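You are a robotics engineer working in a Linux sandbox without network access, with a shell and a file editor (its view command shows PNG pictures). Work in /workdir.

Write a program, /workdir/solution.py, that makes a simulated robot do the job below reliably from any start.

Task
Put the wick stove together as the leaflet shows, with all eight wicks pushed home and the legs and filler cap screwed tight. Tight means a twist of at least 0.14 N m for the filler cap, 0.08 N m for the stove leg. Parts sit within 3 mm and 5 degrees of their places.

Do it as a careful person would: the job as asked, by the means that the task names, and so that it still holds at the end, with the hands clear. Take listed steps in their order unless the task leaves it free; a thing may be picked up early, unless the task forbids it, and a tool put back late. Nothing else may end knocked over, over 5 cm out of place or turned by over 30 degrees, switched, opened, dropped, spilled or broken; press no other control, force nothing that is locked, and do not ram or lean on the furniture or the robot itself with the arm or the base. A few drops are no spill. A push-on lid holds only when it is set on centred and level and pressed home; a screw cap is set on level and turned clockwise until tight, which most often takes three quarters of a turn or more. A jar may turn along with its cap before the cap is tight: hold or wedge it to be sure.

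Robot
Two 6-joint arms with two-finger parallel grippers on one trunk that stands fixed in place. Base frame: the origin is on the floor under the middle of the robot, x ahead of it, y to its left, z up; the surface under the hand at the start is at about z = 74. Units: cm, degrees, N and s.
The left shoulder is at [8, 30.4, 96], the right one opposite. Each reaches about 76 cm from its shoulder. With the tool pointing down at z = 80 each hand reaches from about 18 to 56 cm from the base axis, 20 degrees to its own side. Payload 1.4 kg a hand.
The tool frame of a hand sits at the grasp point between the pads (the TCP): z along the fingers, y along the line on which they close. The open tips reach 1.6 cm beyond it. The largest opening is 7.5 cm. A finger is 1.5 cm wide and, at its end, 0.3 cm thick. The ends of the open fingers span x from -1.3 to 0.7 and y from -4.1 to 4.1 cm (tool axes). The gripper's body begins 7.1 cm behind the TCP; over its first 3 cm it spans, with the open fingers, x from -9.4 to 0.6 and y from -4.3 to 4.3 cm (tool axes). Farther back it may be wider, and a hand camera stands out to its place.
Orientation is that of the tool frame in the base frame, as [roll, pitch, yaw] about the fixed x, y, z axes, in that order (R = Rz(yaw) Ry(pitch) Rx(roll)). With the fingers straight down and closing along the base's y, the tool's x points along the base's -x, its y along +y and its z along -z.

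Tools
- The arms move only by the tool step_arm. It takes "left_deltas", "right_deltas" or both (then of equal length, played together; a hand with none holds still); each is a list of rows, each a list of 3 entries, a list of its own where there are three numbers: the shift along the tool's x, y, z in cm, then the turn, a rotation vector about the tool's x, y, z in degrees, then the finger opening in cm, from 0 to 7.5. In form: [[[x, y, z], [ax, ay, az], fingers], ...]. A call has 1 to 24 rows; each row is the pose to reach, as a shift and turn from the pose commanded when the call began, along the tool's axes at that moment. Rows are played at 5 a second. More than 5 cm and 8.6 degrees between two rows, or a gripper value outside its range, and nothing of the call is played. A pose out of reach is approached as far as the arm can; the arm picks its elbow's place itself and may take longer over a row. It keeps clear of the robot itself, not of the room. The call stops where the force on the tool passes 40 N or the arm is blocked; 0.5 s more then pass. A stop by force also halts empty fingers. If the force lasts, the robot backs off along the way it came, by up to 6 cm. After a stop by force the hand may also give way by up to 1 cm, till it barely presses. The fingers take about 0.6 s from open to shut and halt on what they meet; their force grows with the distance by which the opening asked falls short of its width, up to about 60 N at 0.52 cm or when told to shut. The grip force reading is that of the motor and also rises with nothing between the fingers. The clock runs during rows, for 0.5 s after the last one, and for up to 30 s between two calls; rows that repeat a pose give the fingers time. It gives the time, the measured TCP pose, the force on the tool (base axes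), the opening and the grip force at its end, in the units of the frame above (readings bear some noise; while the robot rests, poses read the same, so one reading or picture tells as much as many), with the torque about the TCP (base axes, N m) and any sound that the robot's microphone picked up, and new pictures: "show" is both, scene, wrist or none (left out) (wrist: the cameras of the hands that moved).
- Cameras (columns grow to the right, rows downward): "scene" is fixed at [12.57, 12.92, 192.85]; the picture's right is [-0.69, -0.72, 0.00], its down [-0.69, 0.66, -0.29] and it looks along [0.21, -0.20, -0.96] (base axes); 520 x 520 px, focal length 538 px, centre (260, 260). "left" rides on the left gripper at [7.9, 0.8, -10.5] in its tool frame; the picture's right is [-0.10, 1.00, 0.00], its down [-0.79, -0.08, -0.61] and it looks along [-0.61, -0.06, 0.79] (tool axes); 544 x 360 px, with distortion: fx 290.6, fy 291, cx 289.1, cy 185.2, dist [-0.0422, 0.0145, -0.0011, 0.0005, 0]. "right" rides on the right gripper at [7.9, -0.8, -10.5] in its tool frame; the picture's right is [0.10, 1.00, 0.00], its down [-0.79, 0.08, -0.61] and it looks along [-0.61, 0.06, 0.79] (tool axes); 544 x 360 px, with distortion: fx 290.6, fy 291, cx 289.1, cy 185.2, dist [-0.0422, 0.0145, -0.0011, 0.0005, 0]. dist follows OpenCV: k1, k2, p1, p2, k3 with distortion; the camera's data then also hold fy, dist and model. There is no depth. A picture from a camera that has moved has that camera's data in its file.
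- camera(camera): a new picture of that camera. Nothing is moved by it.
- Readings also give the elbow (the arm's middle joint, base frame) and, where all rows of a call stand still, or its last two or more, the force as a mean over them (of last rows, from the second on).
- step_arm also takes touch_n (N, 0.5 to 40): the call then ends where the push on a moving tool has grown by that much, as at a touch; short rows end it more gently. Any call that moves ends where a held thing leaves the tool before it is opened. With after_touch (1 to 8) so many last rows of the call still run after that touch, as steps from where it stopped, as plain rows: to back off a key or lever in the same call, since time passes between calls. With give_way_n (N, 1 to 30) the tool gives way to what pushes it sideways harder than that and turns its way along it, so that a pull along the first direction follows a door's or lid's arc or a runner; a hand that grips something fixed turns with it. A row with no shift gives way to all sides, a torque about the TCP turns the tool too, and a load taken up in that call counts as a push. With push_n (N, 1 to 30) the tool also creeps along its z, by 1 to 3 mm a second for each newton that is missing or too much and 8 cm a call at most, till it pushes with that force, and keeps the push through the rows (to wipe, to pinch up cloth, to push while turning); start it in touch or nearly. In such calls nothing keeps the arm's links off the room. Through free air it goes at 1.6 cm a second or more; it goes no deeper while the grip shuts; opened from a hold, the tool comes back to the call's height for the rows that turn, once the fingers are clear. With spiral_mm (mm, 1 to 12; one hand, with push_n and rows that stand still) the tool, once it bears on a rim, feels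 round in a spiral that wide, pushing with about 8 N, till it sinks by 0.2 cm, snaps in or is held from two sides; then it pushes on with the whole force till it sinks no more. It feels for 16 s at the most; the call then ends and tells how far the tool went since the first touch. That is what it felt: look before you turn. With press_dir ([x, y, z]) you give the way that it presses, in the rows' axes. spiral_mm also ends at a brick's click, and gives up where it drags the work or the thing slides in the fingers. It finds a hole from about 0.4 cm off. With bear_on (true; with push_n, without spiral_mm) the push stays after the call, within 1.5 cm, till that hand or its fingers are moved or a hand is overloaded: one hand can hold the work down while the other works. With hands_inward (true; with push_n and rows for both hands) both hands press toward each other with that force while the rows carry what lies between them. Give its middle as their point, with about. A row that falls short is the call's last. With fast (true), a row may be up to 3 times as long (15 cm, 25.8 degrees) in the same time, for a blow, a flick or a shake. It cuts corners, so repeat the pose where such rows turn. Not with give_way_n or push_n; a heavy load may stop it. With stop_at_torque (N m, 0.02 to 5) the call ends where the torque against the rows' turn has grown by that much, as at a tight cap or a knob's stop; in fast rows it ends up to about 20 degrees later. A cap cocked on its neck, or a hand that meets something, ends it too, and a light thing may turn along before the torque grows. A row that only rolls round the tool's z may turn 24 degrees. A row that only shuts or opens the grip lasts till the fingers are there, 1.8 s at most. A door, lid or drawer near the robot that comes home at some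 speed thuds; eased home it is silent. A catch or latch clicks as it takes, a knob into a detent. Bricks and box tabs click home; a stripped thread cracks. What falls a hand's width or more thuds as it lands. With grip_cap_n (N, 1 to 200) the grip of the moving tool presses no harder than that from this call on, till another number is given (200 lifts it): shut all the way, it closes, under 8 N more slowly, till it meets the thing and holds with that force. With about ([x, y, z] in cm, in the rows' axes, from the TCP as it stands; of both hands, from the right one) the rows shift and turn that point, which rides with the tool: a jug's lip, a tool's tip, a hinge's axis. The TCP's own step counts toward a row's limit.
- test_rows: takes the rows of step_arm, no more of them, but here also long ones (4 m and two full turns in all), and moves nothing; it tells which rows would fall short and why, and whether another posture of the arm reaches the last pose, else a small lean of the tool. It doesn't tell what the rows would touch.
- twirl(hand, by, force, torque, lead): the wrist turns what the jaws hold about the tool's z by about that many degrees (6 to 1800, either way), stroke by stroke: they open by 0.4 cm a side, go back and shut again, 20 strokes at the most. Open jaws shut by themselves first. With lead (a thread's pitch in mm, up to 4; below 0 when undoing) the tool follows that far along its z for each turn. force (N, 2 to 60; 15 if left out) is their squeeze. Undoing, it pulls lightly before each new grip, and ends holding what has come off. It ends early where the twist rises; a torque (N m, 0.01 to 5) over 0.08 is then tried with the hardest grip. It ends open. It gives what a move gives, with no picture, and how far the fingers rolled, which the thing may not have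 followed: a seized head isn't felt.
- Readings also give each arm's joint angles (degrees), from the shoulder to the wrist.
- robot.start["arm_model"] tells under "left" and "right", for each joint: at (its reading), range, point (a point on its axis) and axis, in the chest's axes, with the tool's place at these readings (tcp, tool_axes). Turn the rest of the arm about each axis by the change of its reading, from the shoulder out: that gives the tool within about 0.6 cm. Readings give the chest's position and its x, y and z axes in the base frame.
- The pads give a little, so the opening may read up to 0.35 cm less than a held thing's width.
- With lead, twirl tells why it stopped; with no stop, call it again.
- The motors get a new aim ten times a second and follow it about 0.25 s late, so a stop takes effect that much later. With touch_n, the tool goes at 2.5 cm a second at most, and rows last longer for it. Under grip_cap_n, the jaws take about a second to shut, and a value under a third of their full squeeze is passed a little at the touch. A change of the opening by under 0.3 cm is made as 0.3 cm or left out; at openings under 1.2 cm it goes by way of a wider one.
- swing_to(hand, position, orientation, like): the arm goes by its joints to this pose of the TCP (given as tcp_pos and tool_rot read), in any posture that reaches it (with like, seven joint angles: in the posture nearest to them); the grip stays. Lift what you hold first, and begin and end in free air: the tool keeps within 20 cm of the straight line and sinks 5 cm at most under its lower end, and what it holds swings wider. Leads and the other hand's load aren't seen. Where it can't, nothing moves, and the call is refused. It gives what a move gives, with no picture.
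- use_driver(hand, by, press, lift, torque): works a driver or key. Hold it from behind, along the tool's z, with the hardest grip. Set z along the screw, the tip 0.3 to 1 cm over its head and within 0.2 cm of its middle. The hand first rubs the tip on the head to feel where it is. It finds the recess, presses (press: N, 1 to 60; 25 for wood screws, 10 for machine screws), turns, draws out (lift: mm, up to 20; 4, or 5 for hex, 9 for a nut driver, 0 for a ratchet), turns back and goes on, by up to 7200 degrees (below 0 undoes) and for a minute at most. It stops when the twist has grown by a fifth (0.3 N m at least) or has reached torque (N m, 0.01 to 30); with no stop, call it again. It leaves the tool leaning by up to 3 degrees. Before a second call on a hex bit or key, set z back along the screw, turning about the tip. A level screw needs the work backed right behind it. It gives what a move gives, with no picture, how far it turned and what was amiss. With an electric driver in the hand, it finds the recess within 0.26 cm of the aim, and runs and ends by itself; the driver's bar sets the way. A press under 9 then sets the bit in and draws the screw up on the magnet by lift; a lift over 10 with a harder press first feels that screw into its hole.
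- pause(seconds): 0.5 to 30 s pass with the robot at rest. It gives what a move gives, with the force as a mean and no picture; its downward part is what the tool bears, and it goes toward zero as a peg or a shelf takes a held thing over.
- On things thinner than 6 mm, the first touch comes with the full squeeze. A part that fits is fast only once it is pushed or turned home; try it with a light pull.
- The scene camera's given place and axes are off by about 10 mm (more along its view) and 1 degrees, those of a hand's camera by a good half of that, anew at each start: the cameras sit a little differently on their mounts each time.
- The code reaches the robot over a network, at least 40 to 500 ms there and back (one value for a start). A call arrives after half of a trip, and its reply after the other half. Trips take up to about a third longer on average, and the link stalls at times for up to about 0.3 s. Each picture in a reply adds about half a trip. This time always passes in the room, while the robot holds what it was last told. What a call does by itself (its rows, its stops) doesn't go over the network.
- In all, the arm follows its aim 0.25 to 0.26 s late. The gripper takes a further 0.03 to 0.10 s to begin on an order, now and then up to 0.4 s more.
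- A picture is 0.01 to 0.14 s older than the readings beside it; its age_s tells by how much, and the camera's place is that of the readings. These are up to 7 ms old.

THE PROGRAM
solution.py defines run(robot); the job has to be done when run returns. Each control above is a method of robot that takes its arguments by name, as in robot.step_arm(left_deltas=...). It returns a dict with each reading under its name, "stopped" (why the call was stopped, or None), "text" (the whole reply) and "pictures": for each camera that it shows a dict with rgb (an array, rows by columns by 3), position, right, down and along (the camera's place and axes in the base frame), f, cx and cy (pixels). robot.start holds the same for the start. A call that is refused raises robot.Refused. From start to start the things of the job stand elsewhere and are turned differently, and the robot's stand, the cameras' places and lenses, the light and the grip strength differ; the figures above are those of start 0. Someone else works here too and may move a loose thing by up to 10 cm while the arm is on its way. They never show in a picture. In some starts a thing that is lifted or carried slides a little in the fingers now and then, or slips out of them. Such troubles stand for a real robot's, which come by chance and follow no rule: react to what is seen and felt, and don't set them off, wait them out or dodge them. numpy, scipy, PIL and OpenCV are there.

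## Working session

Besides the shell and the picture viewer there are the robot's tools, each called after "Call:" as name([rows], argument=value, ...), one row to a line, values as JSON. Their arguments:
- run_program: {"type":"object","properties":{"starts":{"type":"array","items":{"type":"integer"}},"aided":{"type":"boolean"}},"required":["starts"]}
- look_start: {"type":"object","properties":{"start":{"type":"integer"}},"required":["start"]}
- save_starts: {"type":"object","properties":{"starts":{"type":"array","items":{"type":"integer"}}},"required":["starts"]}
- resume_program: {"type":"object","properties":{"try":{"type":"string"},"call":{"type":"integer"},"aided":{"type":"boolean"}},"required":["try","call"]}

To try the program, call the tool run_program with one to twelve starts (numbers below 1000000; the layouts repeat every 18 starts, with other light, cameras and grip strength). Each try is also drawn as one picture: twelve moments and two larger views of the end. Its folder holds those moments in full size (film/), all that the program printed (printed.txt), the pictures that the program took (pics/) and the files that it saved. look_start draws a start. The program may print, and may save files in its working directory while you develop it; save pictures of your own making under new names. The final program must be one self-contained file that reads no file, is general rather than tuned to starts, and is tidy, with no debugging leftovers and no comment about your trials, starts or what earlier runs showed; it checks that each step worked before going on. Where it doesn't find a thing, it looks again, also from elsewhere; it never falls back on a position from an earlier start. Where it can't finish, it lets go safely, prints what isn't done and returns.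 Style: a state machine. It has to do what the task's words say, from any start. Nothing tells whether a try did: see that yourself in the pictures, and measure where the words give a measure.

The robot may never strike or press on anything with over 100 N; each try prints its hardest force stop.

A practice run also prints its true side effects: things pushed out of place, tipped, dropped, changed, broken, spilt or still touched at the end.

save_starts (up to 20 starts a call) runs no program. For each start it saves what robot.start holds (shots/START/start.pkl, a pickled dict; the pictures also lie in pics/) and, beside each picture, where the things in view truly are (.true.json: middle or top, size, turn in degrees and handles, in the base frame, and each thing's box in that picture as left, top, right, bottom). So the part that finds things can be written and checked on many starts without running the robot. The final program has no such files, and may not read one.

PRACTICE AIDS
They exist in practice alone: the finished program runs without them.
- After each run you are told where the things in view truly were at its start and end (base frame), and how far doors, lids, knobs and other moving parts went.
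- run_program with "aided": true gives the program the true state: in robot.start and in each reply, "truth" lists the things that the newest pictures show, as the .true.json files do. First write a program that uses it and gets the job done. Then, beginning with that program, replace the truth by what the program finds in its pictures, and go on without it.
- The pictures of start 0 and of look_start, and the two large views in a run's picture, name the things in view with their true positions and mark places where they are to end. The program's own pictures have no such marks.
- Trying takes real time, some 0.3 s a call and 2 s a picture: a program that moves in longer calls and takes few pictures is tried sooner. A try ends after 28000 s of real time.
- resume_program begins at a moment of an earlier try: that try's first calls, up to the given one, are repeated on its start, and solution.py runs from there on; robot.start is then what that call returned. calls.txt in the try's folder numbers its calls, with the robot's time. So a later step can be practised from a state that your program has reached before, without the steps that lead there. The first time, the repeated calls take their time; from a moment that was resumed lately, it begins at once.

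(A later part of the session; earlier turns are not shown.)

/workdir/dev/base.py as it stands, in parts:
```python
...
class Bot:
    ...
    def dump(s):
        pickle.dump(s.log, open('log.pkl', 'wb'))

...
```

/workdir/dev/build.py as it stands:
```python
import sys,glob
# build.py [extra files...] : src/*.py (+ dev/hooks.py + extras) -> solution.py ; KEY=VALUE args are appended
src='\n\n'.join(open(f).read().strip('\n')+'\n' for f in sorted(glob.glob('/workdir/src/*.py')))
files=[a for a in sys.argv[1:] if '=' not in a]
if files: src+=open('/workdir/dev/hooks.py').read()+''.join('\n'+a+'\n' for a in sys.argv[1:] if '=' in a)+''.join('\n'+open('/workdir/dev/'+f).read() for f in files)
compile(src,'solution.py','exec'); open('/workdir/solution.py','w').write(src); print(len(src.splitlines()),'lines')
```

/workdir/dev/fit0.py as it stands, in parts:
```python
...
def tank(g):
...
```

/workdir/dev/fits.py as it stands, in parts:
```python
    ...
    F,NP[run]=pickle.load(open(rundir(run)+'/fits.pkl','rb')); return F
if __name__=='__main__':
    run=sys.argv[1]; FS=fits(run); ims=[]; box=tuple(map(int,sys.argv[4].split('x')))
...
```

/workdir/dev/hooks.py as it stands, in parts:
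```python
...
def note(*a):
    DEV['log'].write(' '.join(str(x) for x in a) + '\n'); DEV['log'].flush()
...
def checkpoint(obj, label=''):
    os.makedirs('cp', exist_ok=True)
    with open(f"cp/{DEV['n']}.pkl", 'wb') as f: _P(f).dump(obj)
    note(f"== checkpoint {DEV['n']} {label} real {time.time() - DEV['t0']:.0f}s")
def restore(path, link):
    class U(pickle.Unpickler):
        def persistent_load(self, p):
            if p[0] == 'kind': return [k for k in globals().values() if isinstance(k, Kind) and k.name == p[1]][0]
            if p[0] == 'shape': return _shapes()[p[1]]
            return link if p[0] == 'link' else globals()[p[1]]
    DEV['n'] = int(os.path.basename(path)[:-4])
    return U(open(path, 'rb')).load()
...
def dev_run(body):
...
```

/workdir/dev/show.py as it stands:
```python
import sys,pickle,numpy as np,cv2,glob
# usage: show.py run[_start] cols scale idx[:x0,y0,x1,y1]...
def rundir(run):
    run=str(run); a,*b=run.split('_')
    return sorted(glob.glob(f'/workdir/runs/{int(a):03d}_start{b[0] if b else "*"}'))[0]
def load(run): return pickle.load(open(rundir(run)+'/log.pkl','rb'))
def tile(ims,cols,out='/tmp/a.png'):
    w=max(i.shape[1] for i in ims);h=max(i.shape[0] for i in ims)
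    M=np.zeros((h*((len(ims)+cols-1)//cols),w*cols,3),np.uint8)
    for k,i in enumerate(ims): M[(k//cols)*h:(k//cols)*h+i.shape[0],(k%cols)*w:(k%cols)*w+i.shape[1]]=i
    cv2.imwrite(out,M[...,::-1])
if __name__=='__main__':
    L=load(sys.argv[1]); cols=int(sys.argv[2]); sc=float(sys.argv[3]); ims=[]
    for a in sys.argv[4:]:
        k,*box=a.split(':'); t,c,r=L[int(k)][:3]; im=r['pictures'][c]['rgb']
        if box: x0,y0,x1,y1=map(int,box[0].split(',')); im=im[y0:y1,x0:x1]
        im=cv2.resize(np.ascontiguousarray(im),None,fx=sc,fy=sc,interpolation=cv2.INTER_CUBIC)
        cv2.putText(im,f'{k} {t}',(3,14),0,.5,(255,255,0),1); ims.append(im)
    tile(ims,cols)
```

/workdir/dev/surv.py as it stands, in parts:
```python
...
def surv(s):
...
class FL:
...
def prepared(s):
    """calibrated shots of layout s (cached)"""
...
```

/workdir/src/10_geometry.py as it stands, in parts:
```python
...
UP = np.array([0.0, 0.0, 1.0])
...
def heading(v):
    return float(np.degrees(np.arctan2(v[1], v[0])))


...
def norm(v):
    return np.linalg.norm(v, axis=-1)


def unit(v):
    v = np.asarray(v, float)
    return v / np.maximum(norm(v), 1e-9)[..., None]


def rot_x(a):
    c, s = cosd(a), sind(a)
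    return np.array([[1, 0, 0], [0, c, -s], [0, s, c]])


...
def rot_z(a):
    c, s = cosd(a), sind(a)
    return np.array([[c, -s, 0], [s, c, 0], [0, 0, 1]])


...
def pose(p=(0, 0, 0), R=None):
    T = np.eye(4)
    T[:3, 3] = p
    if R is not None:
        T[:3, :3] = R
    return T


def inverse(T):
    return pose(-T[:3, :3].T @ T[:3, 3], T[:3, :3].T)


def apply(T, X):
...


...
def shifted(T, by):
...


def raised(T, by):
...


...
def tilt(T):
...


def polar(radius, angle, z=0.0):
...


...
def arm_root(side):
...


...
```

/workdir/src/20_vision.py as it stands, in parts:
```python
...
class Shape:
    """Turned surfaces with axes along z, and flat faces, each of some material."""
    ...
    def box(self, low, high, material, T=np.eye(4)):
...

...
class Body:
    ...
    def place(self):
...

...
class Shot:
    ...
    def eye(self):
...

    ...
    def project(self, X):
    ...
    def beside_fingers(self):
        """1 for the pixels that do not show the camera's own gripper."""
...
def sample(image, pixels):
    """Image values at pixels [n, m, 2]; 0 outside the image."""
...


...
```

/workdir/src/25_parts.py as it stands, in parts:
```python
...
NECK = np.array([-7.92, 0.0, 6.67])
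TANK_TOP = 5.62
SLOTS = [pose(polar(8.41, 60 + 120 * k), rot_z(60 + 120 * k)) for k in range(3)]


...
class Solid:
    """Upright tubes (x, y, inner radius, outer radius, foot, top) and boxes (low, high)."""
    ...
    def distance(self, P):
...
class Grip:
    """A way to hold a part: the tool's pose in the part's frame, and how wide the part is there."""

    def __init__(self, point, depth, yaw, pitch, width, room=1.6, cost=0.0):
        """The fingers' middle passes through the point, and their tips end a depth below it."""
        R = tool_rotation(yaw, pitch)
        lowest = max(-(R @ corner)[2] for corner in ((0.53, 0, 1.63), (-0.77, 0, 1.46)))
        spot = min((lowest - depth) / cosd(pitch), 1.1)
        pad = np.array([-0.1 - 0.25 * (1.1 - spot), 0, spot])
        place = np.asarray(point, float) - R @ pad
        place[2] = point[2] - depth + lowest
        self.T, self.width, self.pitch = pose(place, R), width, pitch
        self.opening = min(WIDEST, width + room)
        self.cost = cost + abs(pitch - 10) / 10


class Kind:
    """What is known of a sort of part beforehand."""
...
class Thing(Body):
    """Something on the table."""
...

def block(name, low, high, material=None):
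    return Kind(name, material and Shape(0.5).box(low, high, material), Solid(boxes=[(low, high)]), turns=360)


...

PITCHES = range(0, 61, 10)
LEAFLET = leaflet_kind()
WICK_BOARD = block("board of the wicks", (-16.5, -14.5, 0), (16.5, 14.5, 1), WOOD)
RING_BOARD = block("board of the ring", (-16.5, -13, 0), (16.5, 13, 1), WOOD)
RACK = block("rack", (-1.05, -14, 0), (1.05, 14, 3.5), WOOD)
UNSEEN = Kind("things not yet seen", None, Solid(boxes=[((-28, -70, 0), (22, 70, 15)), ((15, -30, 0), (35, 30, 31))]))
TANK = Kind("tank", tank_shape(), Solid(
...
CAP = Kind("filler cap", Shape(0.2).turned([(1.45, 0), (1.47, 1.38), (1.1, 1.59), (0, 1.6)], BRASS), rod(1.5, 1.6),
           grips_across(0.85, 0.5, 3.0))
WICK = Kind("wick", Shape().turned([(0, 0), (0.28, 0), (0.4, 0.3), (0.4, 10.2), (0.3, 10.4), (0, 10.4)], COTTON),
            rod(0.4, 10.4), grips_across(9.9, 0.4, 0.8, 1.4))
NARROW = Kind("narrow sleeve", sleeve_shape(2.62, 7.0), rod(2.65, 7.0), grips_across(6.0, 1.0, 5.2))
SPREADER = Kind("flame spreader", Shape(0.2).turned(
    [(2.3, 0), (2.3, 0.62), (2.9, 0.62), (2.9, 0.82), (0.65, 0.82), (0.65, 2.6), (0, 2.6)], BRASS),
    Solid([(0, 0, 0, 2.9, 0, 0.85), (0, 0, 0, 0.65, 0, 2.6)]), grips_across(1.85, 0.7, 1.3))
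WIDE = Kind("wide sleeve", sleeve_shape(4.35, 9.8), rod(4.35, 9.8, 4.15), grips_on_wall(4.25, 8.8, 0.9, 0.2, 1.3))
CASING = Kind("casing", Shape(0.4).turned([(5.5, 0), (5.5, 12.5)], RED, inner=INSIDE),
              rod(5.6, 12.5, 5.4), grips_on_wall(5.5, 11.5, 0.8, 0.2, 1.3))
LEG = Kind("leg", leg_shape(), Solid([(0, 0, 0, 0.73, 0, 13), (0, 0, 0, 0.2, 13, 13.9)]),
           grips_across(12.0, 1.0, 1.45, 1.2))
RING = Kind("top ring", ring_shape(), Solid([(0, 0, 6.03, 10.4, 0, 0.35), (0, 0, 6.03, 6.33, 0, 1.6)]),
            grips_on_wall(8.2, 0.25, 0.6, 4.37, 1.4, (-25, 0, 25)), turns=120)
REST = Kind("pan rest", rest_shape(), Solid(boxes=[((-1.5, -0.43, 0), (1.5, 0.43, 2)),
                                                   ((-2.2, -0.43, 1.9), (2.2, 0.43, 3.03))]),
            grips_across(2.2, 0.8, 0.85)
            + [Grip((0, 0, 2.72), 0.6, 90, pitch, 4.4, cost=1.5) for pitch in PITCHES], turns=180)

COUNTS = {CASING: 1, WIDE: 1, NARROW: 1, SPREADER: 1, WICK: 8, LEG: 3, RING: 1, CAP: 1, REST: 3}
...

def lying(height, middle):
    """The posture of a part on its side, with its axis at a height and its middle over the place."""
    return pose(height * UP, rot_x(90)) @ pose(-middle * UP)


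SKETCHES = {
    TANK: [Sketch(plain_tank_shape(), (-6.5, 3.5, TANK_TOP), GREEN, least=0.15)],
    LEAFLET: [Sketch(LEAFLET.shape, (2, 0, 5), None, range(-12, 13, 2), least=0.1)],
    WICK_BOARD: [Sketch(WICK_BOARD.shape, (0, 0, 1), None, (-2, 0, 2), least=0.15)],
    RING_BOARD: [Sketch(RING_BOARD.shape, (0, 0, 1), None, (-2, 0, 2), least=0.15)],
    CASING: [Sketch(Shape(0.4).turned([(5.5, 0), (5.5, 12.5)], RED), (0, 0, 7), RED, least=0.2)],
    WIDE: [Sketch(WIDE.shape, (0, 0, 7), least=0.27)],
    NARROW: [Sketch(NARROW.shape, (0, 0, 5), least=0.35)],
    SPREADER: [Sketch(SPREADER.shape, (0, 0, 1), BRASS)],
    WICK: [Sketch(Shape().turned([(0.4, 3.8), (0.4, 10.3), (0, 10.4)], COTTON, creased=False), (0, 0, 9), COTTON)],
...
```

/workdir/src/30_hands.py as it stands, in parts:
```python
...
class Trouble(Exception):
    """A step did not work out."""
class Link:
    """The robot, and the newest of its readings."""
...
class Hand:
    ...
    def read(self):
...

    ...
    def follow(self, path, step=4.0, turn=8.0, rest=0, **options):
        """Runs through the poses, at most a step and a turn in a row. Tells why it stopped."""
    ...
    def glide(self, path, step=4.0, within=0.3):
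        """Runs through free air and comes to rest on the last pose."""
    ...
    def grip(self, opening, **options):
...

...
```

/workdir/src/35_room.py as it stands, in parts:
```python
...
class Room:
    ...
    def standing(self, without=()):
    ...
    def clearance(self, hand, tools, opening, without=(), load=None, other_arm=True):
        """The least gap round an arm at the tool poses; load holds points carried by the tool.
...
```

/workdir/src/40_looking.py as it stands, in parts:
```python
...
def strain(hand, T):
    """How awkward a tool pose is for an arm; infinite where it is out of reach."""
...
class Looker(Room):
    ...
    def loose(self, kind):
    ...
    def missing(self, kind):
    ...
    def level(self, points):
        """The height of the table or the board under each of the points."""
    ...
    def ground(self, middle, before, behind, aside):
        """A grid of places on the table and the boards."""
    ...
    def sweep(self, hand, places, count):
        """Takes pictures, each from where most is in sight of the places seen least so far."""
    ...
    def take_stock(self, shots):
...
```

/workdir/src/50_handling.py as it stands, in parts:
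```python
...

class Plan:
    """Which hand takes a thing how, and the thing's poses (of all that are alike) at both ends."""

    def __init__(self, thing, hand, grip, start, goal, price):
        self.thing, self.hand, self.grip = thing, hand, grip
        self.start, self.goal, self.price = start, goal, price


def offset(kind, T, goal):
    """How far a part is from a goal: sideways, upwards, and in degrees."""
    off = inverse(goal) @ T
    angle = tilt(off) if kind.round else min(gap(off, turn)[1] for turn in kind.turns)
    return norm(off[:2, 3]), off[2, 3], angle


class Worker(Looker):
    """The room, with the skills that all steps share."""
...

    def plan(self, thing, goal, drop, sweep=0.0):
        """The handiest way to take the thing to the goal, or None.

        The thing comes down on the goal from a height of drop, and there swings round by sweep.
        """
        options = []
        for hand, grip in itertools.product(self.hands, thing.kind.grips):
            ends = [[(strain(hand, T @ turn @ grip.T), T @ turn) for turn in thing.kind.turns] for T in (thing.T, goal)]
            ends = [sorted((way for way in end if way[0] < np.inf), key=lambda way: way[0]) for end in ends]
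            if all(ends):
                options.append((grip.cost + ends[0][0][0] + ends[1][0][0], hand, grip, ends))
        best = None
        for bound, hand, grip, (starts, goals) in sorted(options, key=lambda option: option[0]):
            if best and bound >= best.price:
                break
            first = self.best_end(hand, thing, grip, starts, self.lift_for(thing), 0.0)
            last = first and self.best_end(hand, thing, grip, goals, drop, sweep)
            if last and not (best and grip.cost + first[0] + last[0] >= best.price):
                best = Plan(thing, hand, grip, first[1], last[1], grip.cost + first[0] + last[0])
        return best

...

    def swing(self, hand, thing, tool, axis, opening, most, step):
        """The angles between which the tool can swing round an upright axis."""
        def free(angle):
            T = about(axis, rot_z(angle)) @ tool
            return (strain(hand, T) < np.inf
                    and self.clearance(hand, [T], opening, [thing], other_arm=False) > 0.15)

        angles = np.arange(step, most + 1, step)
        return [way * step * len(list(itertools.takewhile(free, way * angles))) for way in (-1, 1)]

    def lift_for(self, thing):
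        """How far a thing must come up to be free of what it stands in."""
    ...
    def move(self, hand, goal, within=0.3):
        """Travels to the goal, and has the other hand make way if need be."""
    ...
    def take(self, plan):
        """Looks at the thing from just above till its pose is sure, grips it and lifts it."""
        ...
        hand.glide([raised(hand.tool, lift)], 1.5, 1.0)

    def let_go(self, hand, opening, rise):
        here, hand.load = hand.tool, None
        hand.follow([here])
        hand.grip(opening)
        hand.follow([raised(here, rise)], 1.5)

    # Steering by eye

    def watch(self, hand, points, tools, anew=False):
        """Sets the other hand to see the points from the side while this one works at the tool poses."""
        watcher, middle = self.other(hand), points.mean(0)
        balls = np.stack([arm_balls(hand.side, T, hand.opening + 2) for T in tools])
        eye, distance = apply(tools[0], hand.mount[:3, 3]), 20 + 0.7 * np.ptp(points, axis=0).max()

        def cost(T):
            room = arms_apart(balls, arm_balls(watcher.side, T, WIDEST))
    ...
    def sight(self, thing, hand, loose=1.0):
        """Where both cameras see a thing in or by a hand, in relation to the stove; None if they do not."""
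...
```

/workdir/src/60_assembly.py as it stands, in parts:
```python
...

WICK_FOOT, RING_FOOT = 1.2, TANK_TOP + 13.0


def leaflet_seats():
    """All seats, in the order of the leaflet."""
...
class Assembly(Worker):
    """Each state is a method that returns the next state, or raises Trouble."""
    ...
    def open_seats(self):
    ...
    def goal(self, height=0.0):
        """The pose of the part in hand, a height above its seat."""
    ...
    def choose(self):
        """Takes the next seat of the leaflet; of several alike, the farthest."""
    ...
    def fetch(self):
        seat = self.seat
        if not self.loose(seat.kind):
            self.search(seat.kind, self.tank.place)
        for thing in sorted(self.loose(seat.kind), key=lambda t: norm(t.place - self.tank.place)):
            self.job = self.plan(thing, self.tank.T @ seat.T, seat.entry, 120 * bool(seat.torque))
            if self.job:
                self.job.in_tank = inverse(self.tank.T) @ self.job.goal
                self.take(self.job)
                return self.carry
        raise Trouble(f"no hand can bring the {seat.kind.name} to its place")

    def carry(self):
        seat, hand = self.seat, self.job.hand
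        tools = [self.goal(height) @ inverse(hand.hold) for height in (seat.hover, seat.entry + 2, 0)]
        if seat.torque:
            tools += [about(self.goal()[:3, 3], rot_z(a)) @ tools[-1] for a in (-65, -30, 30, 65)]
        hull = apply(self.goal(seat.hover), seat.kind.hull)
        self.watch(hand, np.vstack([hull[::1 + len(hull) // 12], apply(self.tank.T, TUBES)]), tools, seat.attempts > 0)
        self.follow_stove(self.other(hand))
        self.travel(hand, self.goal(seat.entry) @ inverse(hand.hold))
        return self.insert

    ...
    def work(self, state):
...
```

```bash
cd /workdir && cat > dev/t_stock.py <<'E'
exec(open('/workdir/dev/surv.py').read())
NAMES={'narrow pierced sleeve':NARROW,'flame spreader':SPREADER,'wide pierced sleeve':WIDE,'burner casing':CASING,'top ring':RING,'pan rest':REST,'filler cap':CAP,'stove leg':LEG}
for s in map(int,sys.argv[1:]):
    S,w,shots=prepared(s); w.things=[w.tank,Thing(UNSEEN,np.eye(4))]; w.sweep=lambda *a:[]
    try: w.take_stock(shots[1:])
    except Trouble as e: print(s,e); continue
    pickle.dump([(t.kind.name,t.T) for t in w.things],open(f'/workdir/dev/lay{s}.pkl','wb')); out=[]
    for t in S['all']:
        if t['name'] in NAMES:
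            c=apply(S['to_mine'],t['centre']); L=[x for x in w.things if x.kind is NAMES[t['name']]]
            d=min([norm(x.middle-c) for x in L],default=99)
            if d>.7: out.append(f"{t['name']} off {d:.1f}")
    print(s,'missing',{k.name:w.missing(k) for k in COUNTS if w.missing(k)},out,flush=True)
E
(python3 dev/t_stock.py 0 1 2 3 4 5 6 8 > /tmp/st1.txt 2>&1 &) ; (python3 dev/t_stock.py 9 10 11 12 13 14 15 16 17 > /tmp/st2.txt 2>&1 &)
cat > dev/x4.py <<'E'
# full run with checkpoints and truth notes; RESUME='path' continues from a checkpoint; UNTIL=n stops after n seats
TRUE={'filler cap':'filler cap','wick':'cotton wick','narrow sleeve':'narrow pierced sleeve','flame spreader':'flame spreader','wide sleeve':'wide pierced sleeve','casing':'burner casing','leg':'stove leg','top ring':'top ring','pan rest':'pan rest'}
def true_offset(w):
    L=w.hands[0].link.state.get('truth',[]); tank=[t for t in L if t['name']=='stove tank']
    if not tank or not w.seat: return ''
    F=pose((*tank[0]['centre'][:2],74),rot_z(tank[0]['yaw']+90)); want=w.seat.T[:3,3]+w.seat.kind.height/2*UP
    P=[(apply(inverse(F),t['centre'])-want,t.get('tilt')) for t in L if t['name']==TRUE[w.seat.kind.name]]
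    return min(P,key=lambda p:norm(p[0])) if P else ''
def _state(name):
    f=getattr(Assembly,name)
    def g(self):
        if name=='choose':
            checkpoint(self,f'{len(self.seats)-len(self.open_seats())} done')
            if len(self.seats)-len(self.open_seats())>=globals().get('UNTIL',99): return None
        else: note('--',name,self.seat.kind.name if self.seat else '',true_offset(self) if name in('fasten','release','recover') else '')
        try: r=f(self)
        except Trouble as e: note('!! TROUBLE',e); raise
        if name=='inspect': note('   TRUE',true_offset(self))
        if name=='start':
            for t in self.things:
                if t.kind is not WICK: note('THING',t.kind.name,t.middle,round(tilt(t.T)),round(heading(t.T[:3,0])))
        return r
    g.__name__=name; setattr(Assembly,name,g)
for n in [n for n,f in vars(Assembly).items() if callable(f) and f.__code__.co_argcount==1 and n not in('open_seats',)]: _state(n)
_plan=Worker.plan
def _p(self,thing,*a,**k):
    t=time.time(); p=_plan(self,thing,*a,**k); note('   PLAN',thing.kind.name,thing.place,'%.1fs'%(time.time()-t),p and (p.hand.side,p.grip.pitch,round(p.price,1))); return p
Worker.plan=_p
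_bring=Worker.pose_to_bring
def _b(self,*a):
    r=_bring(self,*a); note('   OFF',np.array(r[1])); return r
Worker.pose_to_bring=_b
def body(robot):
    link=Link(robot)
    if 'RESUME' in globals():
        w=restore(RESUME,link); fresh=leaflet_seats()
        for a,b in zip(w.seats,fresh): b.thing=a.thing
        w.seats=fresh; w.work(w.choose)
    else: w=Assembly(link); w.work(w.start)
run=dev_run(body)
E
python3 dev/build.py x4.py UNTIL=3; sleep 400; cat /tmp/st1.txt /tmp/st2.txt
```

```text
2041 lines
0 missing {'filler cap': 1, 'pan rest': 1} ['top ring off 0.8', 'pan rest off 11.8']
1 missing {} ['pan rest off 0.8']
2 missing {'narrow sleeve': 1} ['narrow pierced sleeve off 99.0']
3 missing {'pan rest': 1} ['pan rest off 35.3']
4 missing {'pan rest': 1} ['wide pierced sleeve off 28.3', 'pan rest off 20.3']
5 missing {} []
6 missing {'pan rest': 1} ['pan rest off 18.0']
8 missing {} []
9 missing {} []
10 missing {'narrow sleeve': 1, 'pan rest': 1} ['narrow pierced sleeve off 99.0', 'pan rest off 30.2']
11 missing {} []
12 missing {} ['pan rest off 1.0']
13 missing {'casing': 1} ['burner casing off 99.0', 'top ring off 0.7']
14 missing {} ['narrow pierced sleeve off 8.9']
15 missing {'pan rest': 1} ['top ring off 0.9']
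16 missing {} []
17 missing {} ['pan rest off 1.5']
```

```bash
cd /workdir && cat > dev/t_plan.py <<'E'
exec(open('/workdir/dev/surv.py').read())
NAMES={'narrow pierced sleeve':NARROW,'flame spreader':SPREADER,'wide pierced sleeve':WIDE,'burner casing':CASING,'pan rest':REST}
K={k.name:k for k in globals().values() if isinstance(k,Kind)}
def layout(s):
    S=surv(s); w=Assembly(FL(S['start'])); w.things=[Thing(K[n],T) for n,T in pickle.load(open(f'/workdir/dev/lay{s}.pkl','rb'))]
    w.tank=w.things[0]; w.tank.fitted=True; w.boards=w.things[1:3]
    tt=[t for t in S['all'] if t['name']=='stove tank'][0]; M=w.tank.T@inverse(pose((*tt['centre'][:2],74),rot_z(tt['yaw']+90)))
    for t in S['all']:
        if t['name'] in NAMES:
            k=NAMES[t['name']]; c=apply(M,t['centre']); L=[x for x in w.things if x.kind is k]
            if min([norm(x.middle-c) for x in L],default=99)>2:
                if len(L)==COUNTS[k]: w.things.remove(L[-1])
                R=rot_z(t['yaw'])@(rot_x(90) if t['tilt']>60 else np.eye(3)); w.things.append(Thing(k,pose(c,R)@pose(-k.height/2*UP)))
    if w.missing(CAP): w.things.append(Thing(CAP,pose((22,47,74))))
    return w
if __name__=='__main__':
  for s in map(int,sys.argv[1:]):
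    w=layout(s); out=[]; t0=time.time()
    while w.open_seats():
        w.choose(); seat=w.seat; p=None
        for thing in sorted(w.loose(seat.kind),key=lambda t:norm(t.place-w.tank.place)):
            p=w.plan(thing,w.tank.T@seat.T,seat.entry,120*bool(seat.torque))
            if p: break
        if not w.loose(seat.kind): seat.thing=1; continue
        sw=''
        if p and seat.torque: lo,hi=w.swing(p.hand,thing,p.goal@p.grip.T,p.goal[:3,3],p.grip.opening,65,5); sw=f'/{hi-lo}'
        out.append(f"{seat.kind.name.split()[-1][:3]}:"+(f"{p.hand.side[0]}{p.grip.pitch}{sw}"+(f'({p.price:.0f})' if p.price>9 else '') if p else f'NONE{thing.place[:2].round().astype(int)}t{tilt(thing.T):.0f}'))
        thing.T=w.tank.T@seat.T; thing.fitted=True; seat.thing=thing
    print(s,w.tank.place[:2].round(),' '.join(out).replace('wic:',''),'%.0fs'%(time.time()-t0),flush=True)
E
(python3 dev/t_plan.py 0 1 2 3 4 5 6 8 > /tmp/st1.txt 2>&1 &) ; timeout 560 python3 dev/t_plan.py 9 10 11 12 13 14 15 16 17 > /tmp/st2.txt 2>&1; cat /tmp/st1.txt /tmp/st2.txt
```

```text
0 [43.  3.] cap:l20/105(11) l20 l20 l30 l40 r20 r20 r20 r20 sle:l10 spr:r20 sle:r30 cas:r30 leg:r40/105 leg:l20/130 leg:l10/130 rin:l10 res:r40 res:NONE[ 23 -38]t0 res:NONE[ 22 -20]t0 7s
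1 [48.  8.] cap:l20/105 l30 l30 l30 l40 r40 r40 r40 r30 sle:l30 spr:r40 sle:r40 cas:r50 leg:l40/115 leg:l20/130 leg:l10/130 rin:l20 res:NONE[ 34 -40]t0 res:NONE[ 61 -24]t0 res:r50(10) 7s
2 [38.  9.] cap:l20/105 l10 l20 l30 r30 r30 r30 r20 r20 sle:l20 spr:r30 sle:r30 cas:r40 leg:l20/130 leg:l10/130 leg:l10/130 rin:l10 res:l10 res:r20 res:NONE[ 61 -22]t90 7s
3 [48.  4.] cap:l20/105 l30 l30 r40 r40 r30 r30 r30 r30 sle:l30 spr:r30 sle:r40 cas:r40 leg:l40/90 leg:l30/130 leg:l10/130 rin:l20 res:NONE[ 34 -43]t0 res:r50 res:NONE[37 -8]t90 7s
4 [41. 13.] cap:NONE[23  4]t0 l10 l10 l10 l20 l30 l30 l40 r30 sle:l10 spr:l20 sle:l40 cas:r50 leg:l20/130 leg:l10/130 leg:l10/130 rin:l10 res:l10 res:r40 res:NONE[ 21 -20]t0 7s
5 [42. 19.] cap:l20/105 l10 l10 l10 l10 l20 l30 l30 l40 sle:l10 spr:l20 sle:l40 cas:r60 leg:l20/130 leg:l10/130 leg:l10/130 rin:l10 res:l30 res:r50 res:NONE[27 -8]t0 7s
6 [46.  9.] cap:r20/105 l20 l20 l30 l40 r40 r40 r30 r30 sle:l40 spr:r40 sle:r40 cas:r50 leg:l30/120 leg:l20/130 leg:l10/130 rin:l10 res:l20 res:r40(11) res:r30 7s
8 [41. 21.] cap:NONE[20 36]t0 l10 l10 l10 l10 l10 l20 l30 l40 sle:l10 spr:l10 sle:l40 cas:r60 leg:l10/130 leg:l10/130 leg:l10/130 rin:l10 res:l50(11) res:NONE[ 29 -20]t0 res:NONE[44  5]t90 6s
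9 [48. -2.] cap:r20/105 r30 r30 r30 r30 r30 r20 r20 r20 sle:r20 spr:r20 sle:r30 cas:r40 leg:l40/60(10) leg:l40/115 leg:l10/130 rin:l20 res:r40(9) res:r30 res:r20 7s
10 [40.  8.] cap:NONE[23 22]t0 l10 l20 l20 l30 r30 l40 r20 r20 sle:l10 spr:l30 sle:r30 cas:r40 leg:l20/130 leg:l10/130 leg:l10/130 rin:l10 res:l20 res:NONE[ 19 -32]t0 res:NONE[17 15]t0 7s
11 [54.  6.] cap:l20/105 l40 l30 l40 l40 r50 r50 r40 r40 sle:l40 spr:r40 sle:r60 cas:r50 leg:l60/40(17) leg:l30/110 leg:l20/130 rin:l30 res:l40 res:r50 res:r50 6s
12 [59.  1.] cap:l30/100 l50 l50 r60 r50 r50 r50 r50 r50 sle:l50 spr:r50 sle:r60 cas:r60 leg:NONE[45 39]t0 leg:l50/85 leg:l30/105 rin:l40 res:NONE[ 47 -47]t0 res:NONE[ 53 -44]t0 res:NONE[ 74 -41]t3 6s
13 [44. 14.] cap:l20/105 l10 l20 l10 l20 l30 l30 l40 l50 sle:l10 spr:r40 sle:l30 cas:r50 leg:l20/130 leg:l10/130 leg:l10/130 rin:l10 res:l20(10) res:r40 res:NONE[ 26 -11]t90 7s
14 [46. 14.] cap:l20/105 l20 l20 l20 l20 l30 l40 r40 l50 sle:r40 spr:l30 sle:l20 cas:r50 leg:l30/130 leg:l10/130 leg:l10/130 rin:l10 res:l40(13) res:r40(9) res:r50(10) 7s
15 [45. 17.] cap:l30/130(9) l10 l20 l10 l20 l30 l30 l40 l40 sle:l20 spr:l30 sle:r60 cas:r60 leg:l30/130 leg:l10/130 leg:l10/130 rin:l10 res:l20 res:l40(9) 7s
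16 [38. 10.] cap:l20/90 l10 l10 l20 l30 l30 l40 r20 r20 sle:l20 spr:l30 sle:l20 cas:r40 leg:l10/130 leg:l10/130 leg:l10/130 rin:l10 res:NONE[ 30 -40]t0 res:r40(14) res:r30 8s
17 [49. 15.] cap:l20/105 l20 l20 l30 l30 l30 l40 l50 r50 sle:l20 spr:l30 sle:l50 cas:r60 leg:l30/105 leg:l20/130 leg:l10/130 rin:l10 res:l20 res:l30(9) res:NONE[ 62 -30]t93 6s
```

```bash
cd /workdir && cat > /tmp/ortho.py <<'E'
exec(open('/workdir/dev/surv.py').read())
ims=[]
for s in (0,4,11):
    S,w,shots=prepared(s); L=pickle.load(open(f'/workdir/dev/lay{s}.pkl','rb'))
    for k in (1,2):
        T=L[k][1]; u,v=np.meshgrid(np.arange(18,-18,-.09),np.arange(20,-20,-.09)); X=apply(T,np.stack([v,u,0*u+1],-1))
        best=max(shots[1:],key=lambda sh:(sh.sight(X[::20,::20],sh.beside_fingers())>0).mean()*unit(sh.eye-T[:3,3])[2]**2)
        im=np.clip(sample(best.rgb,best.project(X)),0,255); ims.append((255*(im/255)**.75).astype(np.uint8))
tile([ims[i] for i in (0,2,4,1,3,5)],3)
E
rm -f /tmp/a.png; python3 /tmp/ortho.py
```

```text
(no output)
```

View /tmp/a.png

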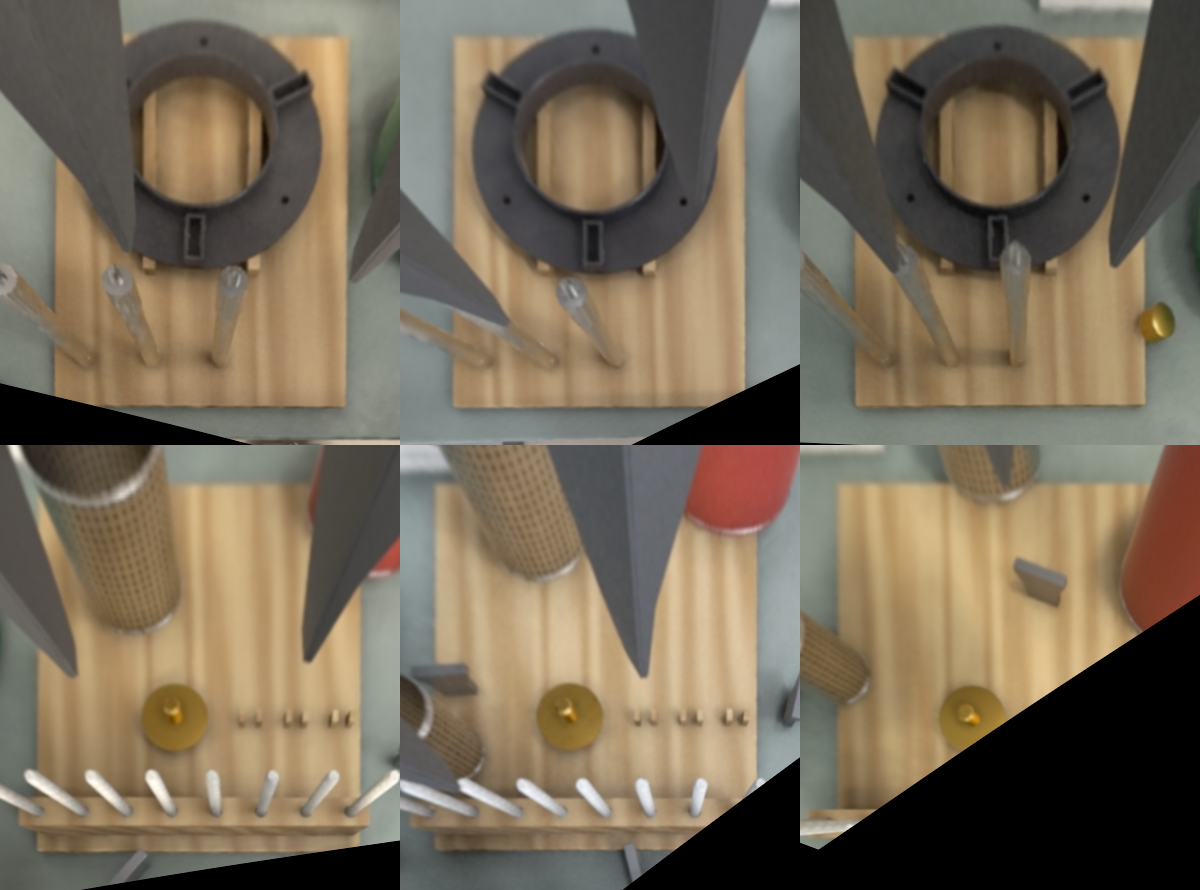

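```bash
cd /workdir
python3 - <<'E'
p='/workdir/src/25_parts.py'; s=open(p).read()
s=s.replace('''    def __init__(self, point, depth, yaw, pitch, width, room=1.6, cost=0.0):
        """The fingers' middle passes through the point, and their tips end a depth below it."""
''','''    def __init__(self, point, depth, yaw, pitch, width, room=1.6, cost=0.0, posture=np.eye(4)):
        """With the part in a posture, the fingers' middle passes through the point, and ends a depth below it."""
        point = apply(posture, point)
''')
s=s.replace('''        self.T, self.width, self.pitch = pose(place, R), width, pitch
''','''        self.T, self.width, self.pitch = inverse(posture) @ pose(place, R), width, pitch
''')
s=s.replace('''def block(name, low, high, material=None):
    return Kind(name, material and Shape(0.5).box(low, high, material), Solid(boxes=[(low, high)]), turns=360)
''','''def lying(height, middle):
    """The posture of a part on its side, with its axis at a height and its middle over the place."""
    return pose(height * UP, rot_x(90)) @ pose(-middle * UP)


def grips_lying(z, depth, width):
    """Grips near the top of a part that lies on its side, with which it can be set upright."""
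    return [Grip((0, 0, z), depth, yaw, pitch, width, cost=3.0, posture=lying(0, 0))
            for yaw, pitch in ((90, 45), (90, 35), (-90, -20), (-90, -10), (90, 15))]


def wooden(name, low, high, fittings=()):
    return Kind(name, Shape(0.5).box(low, high, WOOD), Solid(boxes=[(low, high), *fittings]), turns=360)
''')
s=s.replace('''PITCHES = range(0, 61, 10)''','''PITCHES = range(-20, 61, 10)''')
s=s.replace('''WICK_BOARD = block("board of the wicks", (-16.5, -14.5, 0), (16.5, 14.5, 1), WOOD)
RING_BOARD = block("board of the ring", (-16.5, -13, 0), (16.5, 13, 1), WOOD)
RACK = block("rack", (-1.05, -14, 0), (1.05, 14, 3.5), WOOD)
''','''WICK_BOARD = wooden("board of the wicks", (-16.5, -14.5, 0), (16.5, 14.5, 1), [((-5.3, -13.8, 1), (-3.6, -3.2, 2.4))])
RING_BOARD = wooden("board of the ring", (-16.5, -13, 0), (16.5, 13, 1),
                    [((-4.6, y - 0.6, 1), (14.6, y + 0.6, 2.2)) for y in (-4.7, 4.7)])
RACK = wooden("rack", (-1.05, -14, 0), (1.05, 14, 3.5))
''')
s=s.replace('''def lying(height, middle):
    """The posture of a part on its side, with its axis at a height and its middle over the place."""
    return pose(height * UP, rot_x(90)) @ pose(-middle * UP)


SKETCHES''','''SKETCHES''')
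s=s.replace('''Solid([(0, 0, 6.03, 10.4, 0, 0.35), (0, 0, 6.03, 6.33, 0, 1.6)]),''','''Solid([(0, 0, 6.03, 10.4, 0, 0.35), (0, 0, 6.03, 6.33, 0, 1.6)] + [
    (*apply(slot, (x, 0, 0))[:2], 0, 0.9, 0, 1.2) for slot in SLOTS for x in (-1, 1)]),''')
s=s.replace('''            + [Grip((0, 0, 2.72), 0.6, 90, pitch, 4.4, cost=1.5) for pitch in PITCHES], turns=180)''','''            + [Grip((0, 0, 2.72), 0.6, 90, pitch, 4.4, cost=4.0) for pitch in PITCHES]
            + grips_lying(2.72, 0.25, 4.4), turns=180)''')
open(p,'w').write(s)

p='/workdir/src/50_handling.py'; s=open(p).read()
a=s.index('class Plan:'); b=s.index('def offset(')
s=s[:a]+'''STOPOVER = 12.0  # the price of putting a thing down to grip it anew


class Plan:
    """Which hand takes a thing how, and the thing's poses (of all that are alike) at both ends."""

    def __init__(self, thing, starts, goals):
        """The cheapest of the ways to hold the thing that both ends have in common."""
        self.thing, self.price, self.direct = thing, np.inf, True
        for hand, grip in filter(goals.get, starts):
            (first, start), (last, goal) = starts[hand, grip], goals[hand, grip]
            if first + last + grip.cost < self.price:
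                self.hand, self.grip, self.start, self.goal = hand, grip, start, goal
                self.price = first + last + grip.cost


'''+s[b:]
a=s.index('    def plan(self'); b=s.index('    def swing(')
s=s[:a]+'''    def plan(self, things, goal, drop, sweep):
        """The first move on the cheapest way to bring one of the things to the goal.

        The thing comes down on the goal from a height of drop, and there swings round by sweep.
        """
        goals = self.ways(things[0], goal, drop, sweep)
        starts = {thing: self.ways(thing, thing.T, self.lift_for(thing)) for thing in things}
        plans = [Plan(thing, starts[thing], goals) for thing in things]
        if min(plan.price for plan in plans) > STOPOVER + 5:
            stops = [self.ways(things[0], T, 3.0) for T in self.stopovers(things[0].kind)]
            last = [Plan(None, stop, goals).price for stop in stops]
            onward = [min([price] + [Plan(None, stop, b).price + STOPOVER + end for b, end in zip(stops, last)])
                      for stop, price in zip(stops, last)]
            for thing, (stop, price) in itertools.product(things, zip(stops, onward)):
                plans.append(Plan(thing, starts[thing], stop))
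                plans[-1].price, plans[-1].direct = plans[-1].price + STOPOVER + price, False
        best = min(plans, key=lambda plan: plan.price)
        if best.price == np.inf:
            raise Trouble(f"no hand can bring the {things[0].kind.name} to its place")
        return best

    def ways(self, thing, T, rise, sweep=0.0):
        """For each hand and grip that can hold the thing at a pose: a price, and the best of all poses alike."""
        ways, poses = {}, [T @ turn for turn in thing.kind.turns]
        for hand, grip in itertools.product(self.hands, thing.kind.grips):
            best = np.inf
            for bound, k in sorted((strain(hand, P @ grip.T), k) for k, P in enumerate(poses)):
                price = self.price(hand, thing, grip, poses[k], rise, sweep) if bound < best else np.inf
                if price < best:
                    best, ways[hand, grip] = price, (price, poses[k])
        return ways

    def price(self, hand, thing, grip, T, rise, sweep):
        """How awkward and cramped it is to hold the thing so, and to raise and swing it."""
        tools = [raised(T @ grip.T, height) for height in (0, rise / 2, rise)]
        price = max(strain(hand, tool) for tool in tools)
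        if price < np.inf:
            room = self.clearance(hand, tools, grip.opening, [thing], other_arm=False)
            price += 4 * max(0, 1.0 - room) if room > 0.1 else np.inf
        if price < np.inf and sweep:
            low, high = self.swing(hand, thing, tools[0], T[:3, 3], grip.opening, sweep / 2, 15)
            price += 3 * (sweep / (high - low) - 1) if high - low >= 30 else np.inf
        return price

    def free_spots(self, radius, count):
        """Level places on and between the boards with nothing near them, handy for both arms first."""
        front = max(board.place[0] for board in self.boards) - 15 + radius
        places = self.ground(self.tank.place, self.tank.place[0] - front, 8, 32)[::5, ::5].reshape(-1, 3)
        rings = [polar(r, a, 0.7) for r in np.arange(0, radius + 3.1, 1.0) for a in range(0, 360, 20)]
        probes = places[:, None] + rings
        free = self.distance(probes.reshape(-1, 3), self.standing()).reshape(len(places), -1).min(1) > 0.6
        places = places[free & (np.ptp(self.level(probes), axis=1) == 0)]
        reach = np.max([np.abs(norm((places - arm_root(hand.side))[:, :2]) - 40) for hand in self.hands], 0)
        spots = []
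        for place in places[np.argsort(reach)]:
            if len(spots) < count and all(norm(place - spot) > 8 for spot in spots):
                spots.append(place)
        return spots

    def stopovers(self, kind):
        """Poses in which a part may be put down for a new grip."""
        spots = self.free_spots(kind.radius, 5) if kind is not WICK else []
        if kind is not REST:
            return [pose(spot) for spot in spots]
        poses = [pose(spot, rot_z(a)) @ lying(0.43, 1.7) for spot in spots[:2] for a in range(0, 360, 45)]
        spots += [apply(self.tank.T, polar(8.7, a + b, RING_FOOT + 0.33)) for a in (0, 120, 240) for b in (-28, 28)]
        return poses + [pose(spot, rot_z(a)) for spot in spots for a in range(0, 180, 30)]

'''+s[b:]
open(p,'w').write(s)
p='/workdir/src/25_parts.py'; s=open(p).read()
s=s.replace("TANK_TOP = 5.62\n","TANK_TOP = 5.62\nWICK_FOOT, RING_FOOT = 1.2, TANK_TOP + 13.0\n")
open(p,'w').write(s)
p='/workdir/src/60_assembly.py'; s=open(p).read()
s=s.replace("WICK_FOOT, RING_FOOT = 1.2, TANK_TOP + 13.0\n\n\n","")
a=s.index('        for thing in sorted(self.loose'); b=s.index('    def carry(')
s=s[:a]+'''        things = sorted(self.loose(seat.kind), key=lambda thing: norm(thing.place - self.tank.place))[:3]
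        self.job = self.plan(things, self.tank.T @ seat.T, seat.entry, 120 * bool(seat.torque))
        self.job.in_tank = inverse(self.tank.T) @ self.job.goal
        self.take(self.job)
        return self.carry if self.job.direct else self.stop_over

    def stop_over(self):
        self.put_down(self.job.hand, self.job.goal, self.job.grip.opening)
        return self.fetch

'''+s[b:]
open(p,'w').write(s)
p='/workdir/src/50_handling.py'; s=open(p).read()
s=s.replace('''    # Steering by eye
''','''    def put_down(self, hand, goal, opening):
        thing, tool = hand.load, goal @ inverse(hand.hold)
        self.move(hand, raised(tool, 2.5))
        hand.glide([raised(tool, 0.8)], 1.0, 0.2)
        hand.follow([raised(tool, -0.35)], step=0.4, rest=1)
        self.let_go(hand, opening, 3.5)
        thing.T = goal

    # Steering by eye
''')
open(p,'w').write(s)
p='/workdir/dev/t_plan.py'; s=open(p).read()
a=s.index("        w.choose(); seat"); b=s.index("    print(s,w.tank")
s=s[:a]+'''        w.choose(); seat=w.seat
        if not w.loose(seat.kind): seat.thing=1; continue
        txt=seat.kind.name.split()[-1][:3]+':'
        for hop in range(4):
            things=sorted(w.loose(seat.kind),key=lambda t:norm(t.place-w.tank.place))[:3]; thing=things[0]
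            try: p=w.plan(things,w.tank.T@seat.T,seat.entry,120*bool(seat.torque))
            except Trouble: txt+=f'NONE{thing.place[:2].round().astype(int)}t{tilt(thing.T):.0f}'; break
            thing=p.thing; thing.T=p.goal; sw=''
            if p.direct and seat.torque: lo,hi=w.swing(p.hand,thing,p.goal@p.grip.T,p.goal[:3,3],p.grip.opening,65,5); sw=f'/{hi-lo}'
            txt+=f"{p.hand.side[0]}{p.grip.pitch}{'e' if p.grip.width==4.4 else ''}{sw}"+(f'({p.price:.0f})' if p.price>12 else '')
            if p.direct: break
            txt+=f">{'F' if p.goal[2,3]>85 else 'T'}{'l' if tilt(p.goal)>45 else ''}>"
        if seat.kind in (CAP,REST,LEG,RING) or 'NONE' in txt or '>' in txt: out.append(txt)
        thing.T=w.tank.T@seat.T; thing.fitted=True; seat.thing=thing
'''+s[b:]
open(p,'w').write(s)
p='/workdir/dev/x4.py'; s=open(p).read()
s=s.replace("""def _p(self,thing,*a,**k):
    t=time.time(); p=_plan(self,thing,*a,**k); note('   PLAN',thing.kind.name,thing.place,'%.1fs'%(time.time()-t),p and (p.hand.side,p.grip.pitch,round(p.price,1))); return p""","""def _p(self,*a,**k):
    t=time.time(); p=_plan(self,*a,**k); note('   PLAN',p.thing.kind.name,p.thing.place,'%.0fs'%(time.time()-t),p.hand.side,p.grip.pitch,p.grip.width,round(p.price,1),'' if p.direct else p.goal[:3,3]); return p""")
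open(p,'w').write(s)
E
(python3 dev/t_plan.py 0 1 2 3 4 5 8 > /tmp/st1.txt 2>&1 &) ; timeout 570 python3 dev/t_plan.py 10 11 12 13 16 17 > /tmp/st2.txt 2>&1; cat /tmp/st1.txt /tmp/st2.txt
```

```text
0 [43.  3.] cap:l20/105 leg:l30/100 leg:l20/130 leg:l10/130 rin:l10 res:r40 res:r0e(26)>T>l40 res:NONE[ 22 -20]t0 43s
1 [48.  8.] cap:l20/105 leg:l40/115 leg:l20/130 leg:l10/130 rin:l20 res:r10(20)>T>l30e res:r30(20)>T>l40 res:r50 35s
2 [38.  9.] cap:l20/105 leg:l20/130 leg:l10/130 leg:l10/130 rin:l10 res:r40 res:l20 res:NONE[ 61 -22]t90 31s
3 [48.  4.] cap:l20/105 leg:l40/90 leg:l30/130 leg:l10/130 rin:l20 res:r10(22)>T>l40e res:r50e res:l45e(18) 34s
4 [41. 13.] cap:l-10/40(22) leg:l20/130 leg:l10/130 leg:l10/130 rin:l10 res:l10e res:r40e res:NONE[ 21 -20]t0 33s
10 [40.  8.] cap:l-10/35(22) leg:l20/130 leg:l10/130 leg:l10/130 rin:l10 res:l20e res:NONE[17 15]t0 res:NONE[ 19 -32]t0 48s
11 [54.  6.] cap:l20/105 leg:l60/40(17) leg:l30/110 leg:l20/130 rin:l30 res:l40e res:r50e res:r40 17s
12 [59.  1.] cap:l30/100 leg:NONE[45 28]t0 leg:l50/85 leg:l30/105 rin:l40 res:r40(22)>F>l-10e res:r10(25)>T>r50e res:NONE[ 74 -41]t3 34s
13 [44. 14.] cap:l20/105 leg:l20/130 leg:l10/130 leg:l10/130 rin:l10 res:l20 res:r40e res:NONE[ 26 -11]t90 29s
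16 [38. 10.] cap:l20/90 leg:l20/130 leg:l10/130 leg:l10/130 rin:l10 res:r10(18)>T>l20e res:r40e(16) res:r30 31s
17 [49. 15.] cap:l20/105 leg:l30/105 leg:l20/130 leg:l10/130 rin:l10 res:l20e res:l30 res:NONE[ 62 -30]t93 27s
```

```bash
cd /workdir && cat > /tmp/t8.py <<'E'
sys_argv=__import__('sys').argv[:]; __name__='x'
exec(open('/workdir/dev/t_plan.py').read())
for s,xy in ((0,(22,-20)),(4,(21,-20)),(10,(17,15)),(10,(19,-32)),(13,(26,-11)),(2,(61,-22)),(17,(62,-30)),(12,(74,-41)),(5,(27,-8)),(8,(29,-20))):
    w=layout(s); th=min(w.loose(REST),key=lambda t:norm(t.place[:2]-xy))
    w.things=[t for t in w.things if t.kind not in COUNTS or t.kind is REST]
    rack=[t for t in w.things if t.kind is RACK][0]
    print(s,th.middle,'long axis',round(heading(th.T[:3,0])),'up',th.T[:3,2],'rack x',rack.place[:2], 'ways',[(h.side[0],g.pitch,g.width) for h,g in w.ways(th,th.T,3)])
    out=[]
    for hand in w.hands:
      for yaw in range(-180,180,15):
        best=None
        for pitch in range(-40,61,10):
            g=Grip((0,0,0),0.6 if tilt(th.T)<45 else .25,yaw,pitch,1.2); T=shifted(g.T,th.middle+(.8*UP if tilt(th.T)<45 else 0))
            if strain(hand,T)<np.inf and strain(hand,raised(T,3))<np.inf:
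                c=w.clearance(hand,[T,raised(T,3)],g.opening,[th],other_arm=False)
                if c>.1: best=(best or [])+[pitch]
        if best: out.append(f'{hand.side[0]}{yaw}:{best[0]}..{best[-1]}')
    print('    ',' '.join(out))
E
python3 /tmp/t8.py; grep -n -i "trunk\|guard" runs/01[0-2]_*/log.txt | head -5 | cut -c1-300
```

```text
0 [ 22.18 -20.13  75.42] long axis 135 up [-0.01 -0.    1.  ] rack x [ 26.79 -25.87] ways []
     r0:0..0 r15:0..0
4 [ 21.25 -19.9   75.5 ] long axis 14 up [0. 0. 1.] rack x [ 25.65 -16.34] ways []
     r0:0..0
10 [17.27 15.18 75.57] long axis -1 up [0. 0. 1.] rack x [ 25.01 -21.64] ways []
     
10 [ 19.45 -31.51  75.5 ] long axis 71 up [0. 0. 1.] rack x [ 25.01 -21.64] ways []
     
13 [ 24.94 -11.81  74.1 ] long axis -61 up [-0.87 -0.48 -0.01] rack x [ 29.4  -14.96] ways []
     
2 [ 62.08 -21.4   74.52] long axis 100 up [ 0.99  0.17 -0.  ] rack x [ 29.2  -22.94] ways []
     r-45:30..40 r-30:30..40 r-15:30..40 r0:30..40 r15:30..40 r30:30..40 r45:30..40 r60:30..40 r75:40..40
17 [ 62.92 -31.3   75.6 ] long axis 16 up [ 0.28 -0.96 -0.06] rack x [ 35.55 -15.5 ] ways []
     r-120:-40..-20 r-60:40..40 r-45:30..40 r-30:30..40 r-15:30..40 r0:30..40 r15:30..50 r30:30..50 r45:30..50 r60:40..50 r120:-40..-20
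12 [ 73.69 -41.44  75.81] long axis 110 up [-0.04 -0.01  1.  ] rack x [ 45.65 -26.67] ways []
     r-15:50..50 r0:50..50
5 [26.51 -7.9  75.4 ] long axis 148 up [ 0. -0.  1.] rack x [ 30.84 -11.48] ways [('r', 20, 0.85), ('r', 30, 0.85)]
     l-165:20..30 l-150:20..30 l-135:20..30 l-120:10..30 l-105:-10..50 l-90:-10..50 l-75:0..50 l-60:10..30 l-45:10..10 l0:0..0 l45:10..10 r-75:0..0 r-60:10..20 r-45:10..10 r0:0..0 r45:10..10 r60:0..30 r75:0..50 r90:-20..40 r105:-40..30 r120:20..30 r135:20..30 r150:20..30
8 [ 28.55 -20.02  76.73] long axis 94 up [0. 0. 1.] rack x [ 25.43 -10.87] ways [('r', 10, 0.85), ('r', 20, 0.85), ('r', 30, 0.85), ('r', 40, 0.85), ('r', -20, 4.4), ('r', -10, 4.4), ('r', 0, 4.4), ('r', 10, 4.4)]
     l-135:40..50 l-120:50..50 l45:-40..-20 r-60:-30..-20 r-45:-30..10 r-30:-40..10 r-15:-40..10 r0:-40..10 r15:-40..10 r30:-40..10 r45:-40..10 r60:-40..-20
```

```bash
cd /workdir && cat dev/x2.py | cut -c1-260; grep -l test_rows runs/*/solution.py; for r in 009 010 011 012; do echo == $r; head -c 900 runs/${r}_start0/printed.txt; done; grep -n "test_rows" -B8 -A6 runs/009_start0/solution.py | tail -40 | cut -c1-240
```

```text
import re
def body(robot):
    link = Link(robot); w = Worker(link); rng = np.random.default_rng(0); out = []
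    hand = w.hands[0]
    while len(out) < 260:
        y = rng.uniform(-10, 60); z = rng.choice([rng.uniform(75, 80), rng.uniform(75, 104)])
        R = tool_rotation(bearing('left', (24, y)) + rng.uniform(-110, 110), rng.uniform(0, 55))
        P = [pose((x, y, z), R) for x in range(36, 12, -2)]
        P = [T for T in P if backward('left', T)[1] > 2]
        if len(P) < 7: continue
        P = [between(hand.read, raised(P[0], max(0, 95 - z)), 1.0)] + P
        rows = [[(inverse(hand.read) @ T)[:3, 3].tolist(), to_rotvec(inverse(hand.read) @ T).tolist(), 4.0] for T in P]
        try: r = robot.test_rows(left_deltas=rows)
        except robot.Refused as e: continue
        out.append((P, r['text']))
    pickle.dump(out, open('lim.pkl', 'wb'))
run = dev_run(body)
runs/008_start0/solution.py
runs/009_start0/solution.py
== 009
== 010
== 011
== 012
    return _wrapfunc(a, 'round', decimals=decimals, out=out)
    return _wrapit(obj, method, *args, **kwds)
    result = getattr(arr, method)(*args, **kwds)
numpy._core._exceptions._UFuncOutputCastingError: Cannot cast ufunc 'multiply' output from dtype('float64') to dtype('bool') with casting rule 'same_kind'

1317-    while len(out) < 260:
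1318-        y = rng.uniform(-10, 60); z = rng.choice([rng.uniform(75, 80), rng.uniform(75, 104)])
1319-        R = tool_rotation(bearing('left', (24, y)) + rng.uniform(-110, 110), rng.uniform(0, 55))
1320-        P = [pose((x, y, z), R) for x in range(36, 12, -2)]
1321-        P = [T for T in P if backward('left', T)[1] > 2]
1322-        if len(P) < 7: continue
1323-        P = [between(hand.read, raised(P[0], max(0, 95 - z)), 1.0)] + P
1324-        rows = [[(inverse(hand.read) @ T)[:3, 3].tolist(), to_rotvec(inverse(hand.read) @ T).tolist(), 4.0] for T in P]
1325:        try: r = robot.test_rows(left_deltas=rows)
1326-        except robot.Refused as e: continue
1327-        out.append((P, r['text']))
1328-    pickle.dump(out, open('lim.pkl', 'wb'))
1329-run = dev_run(body)
```

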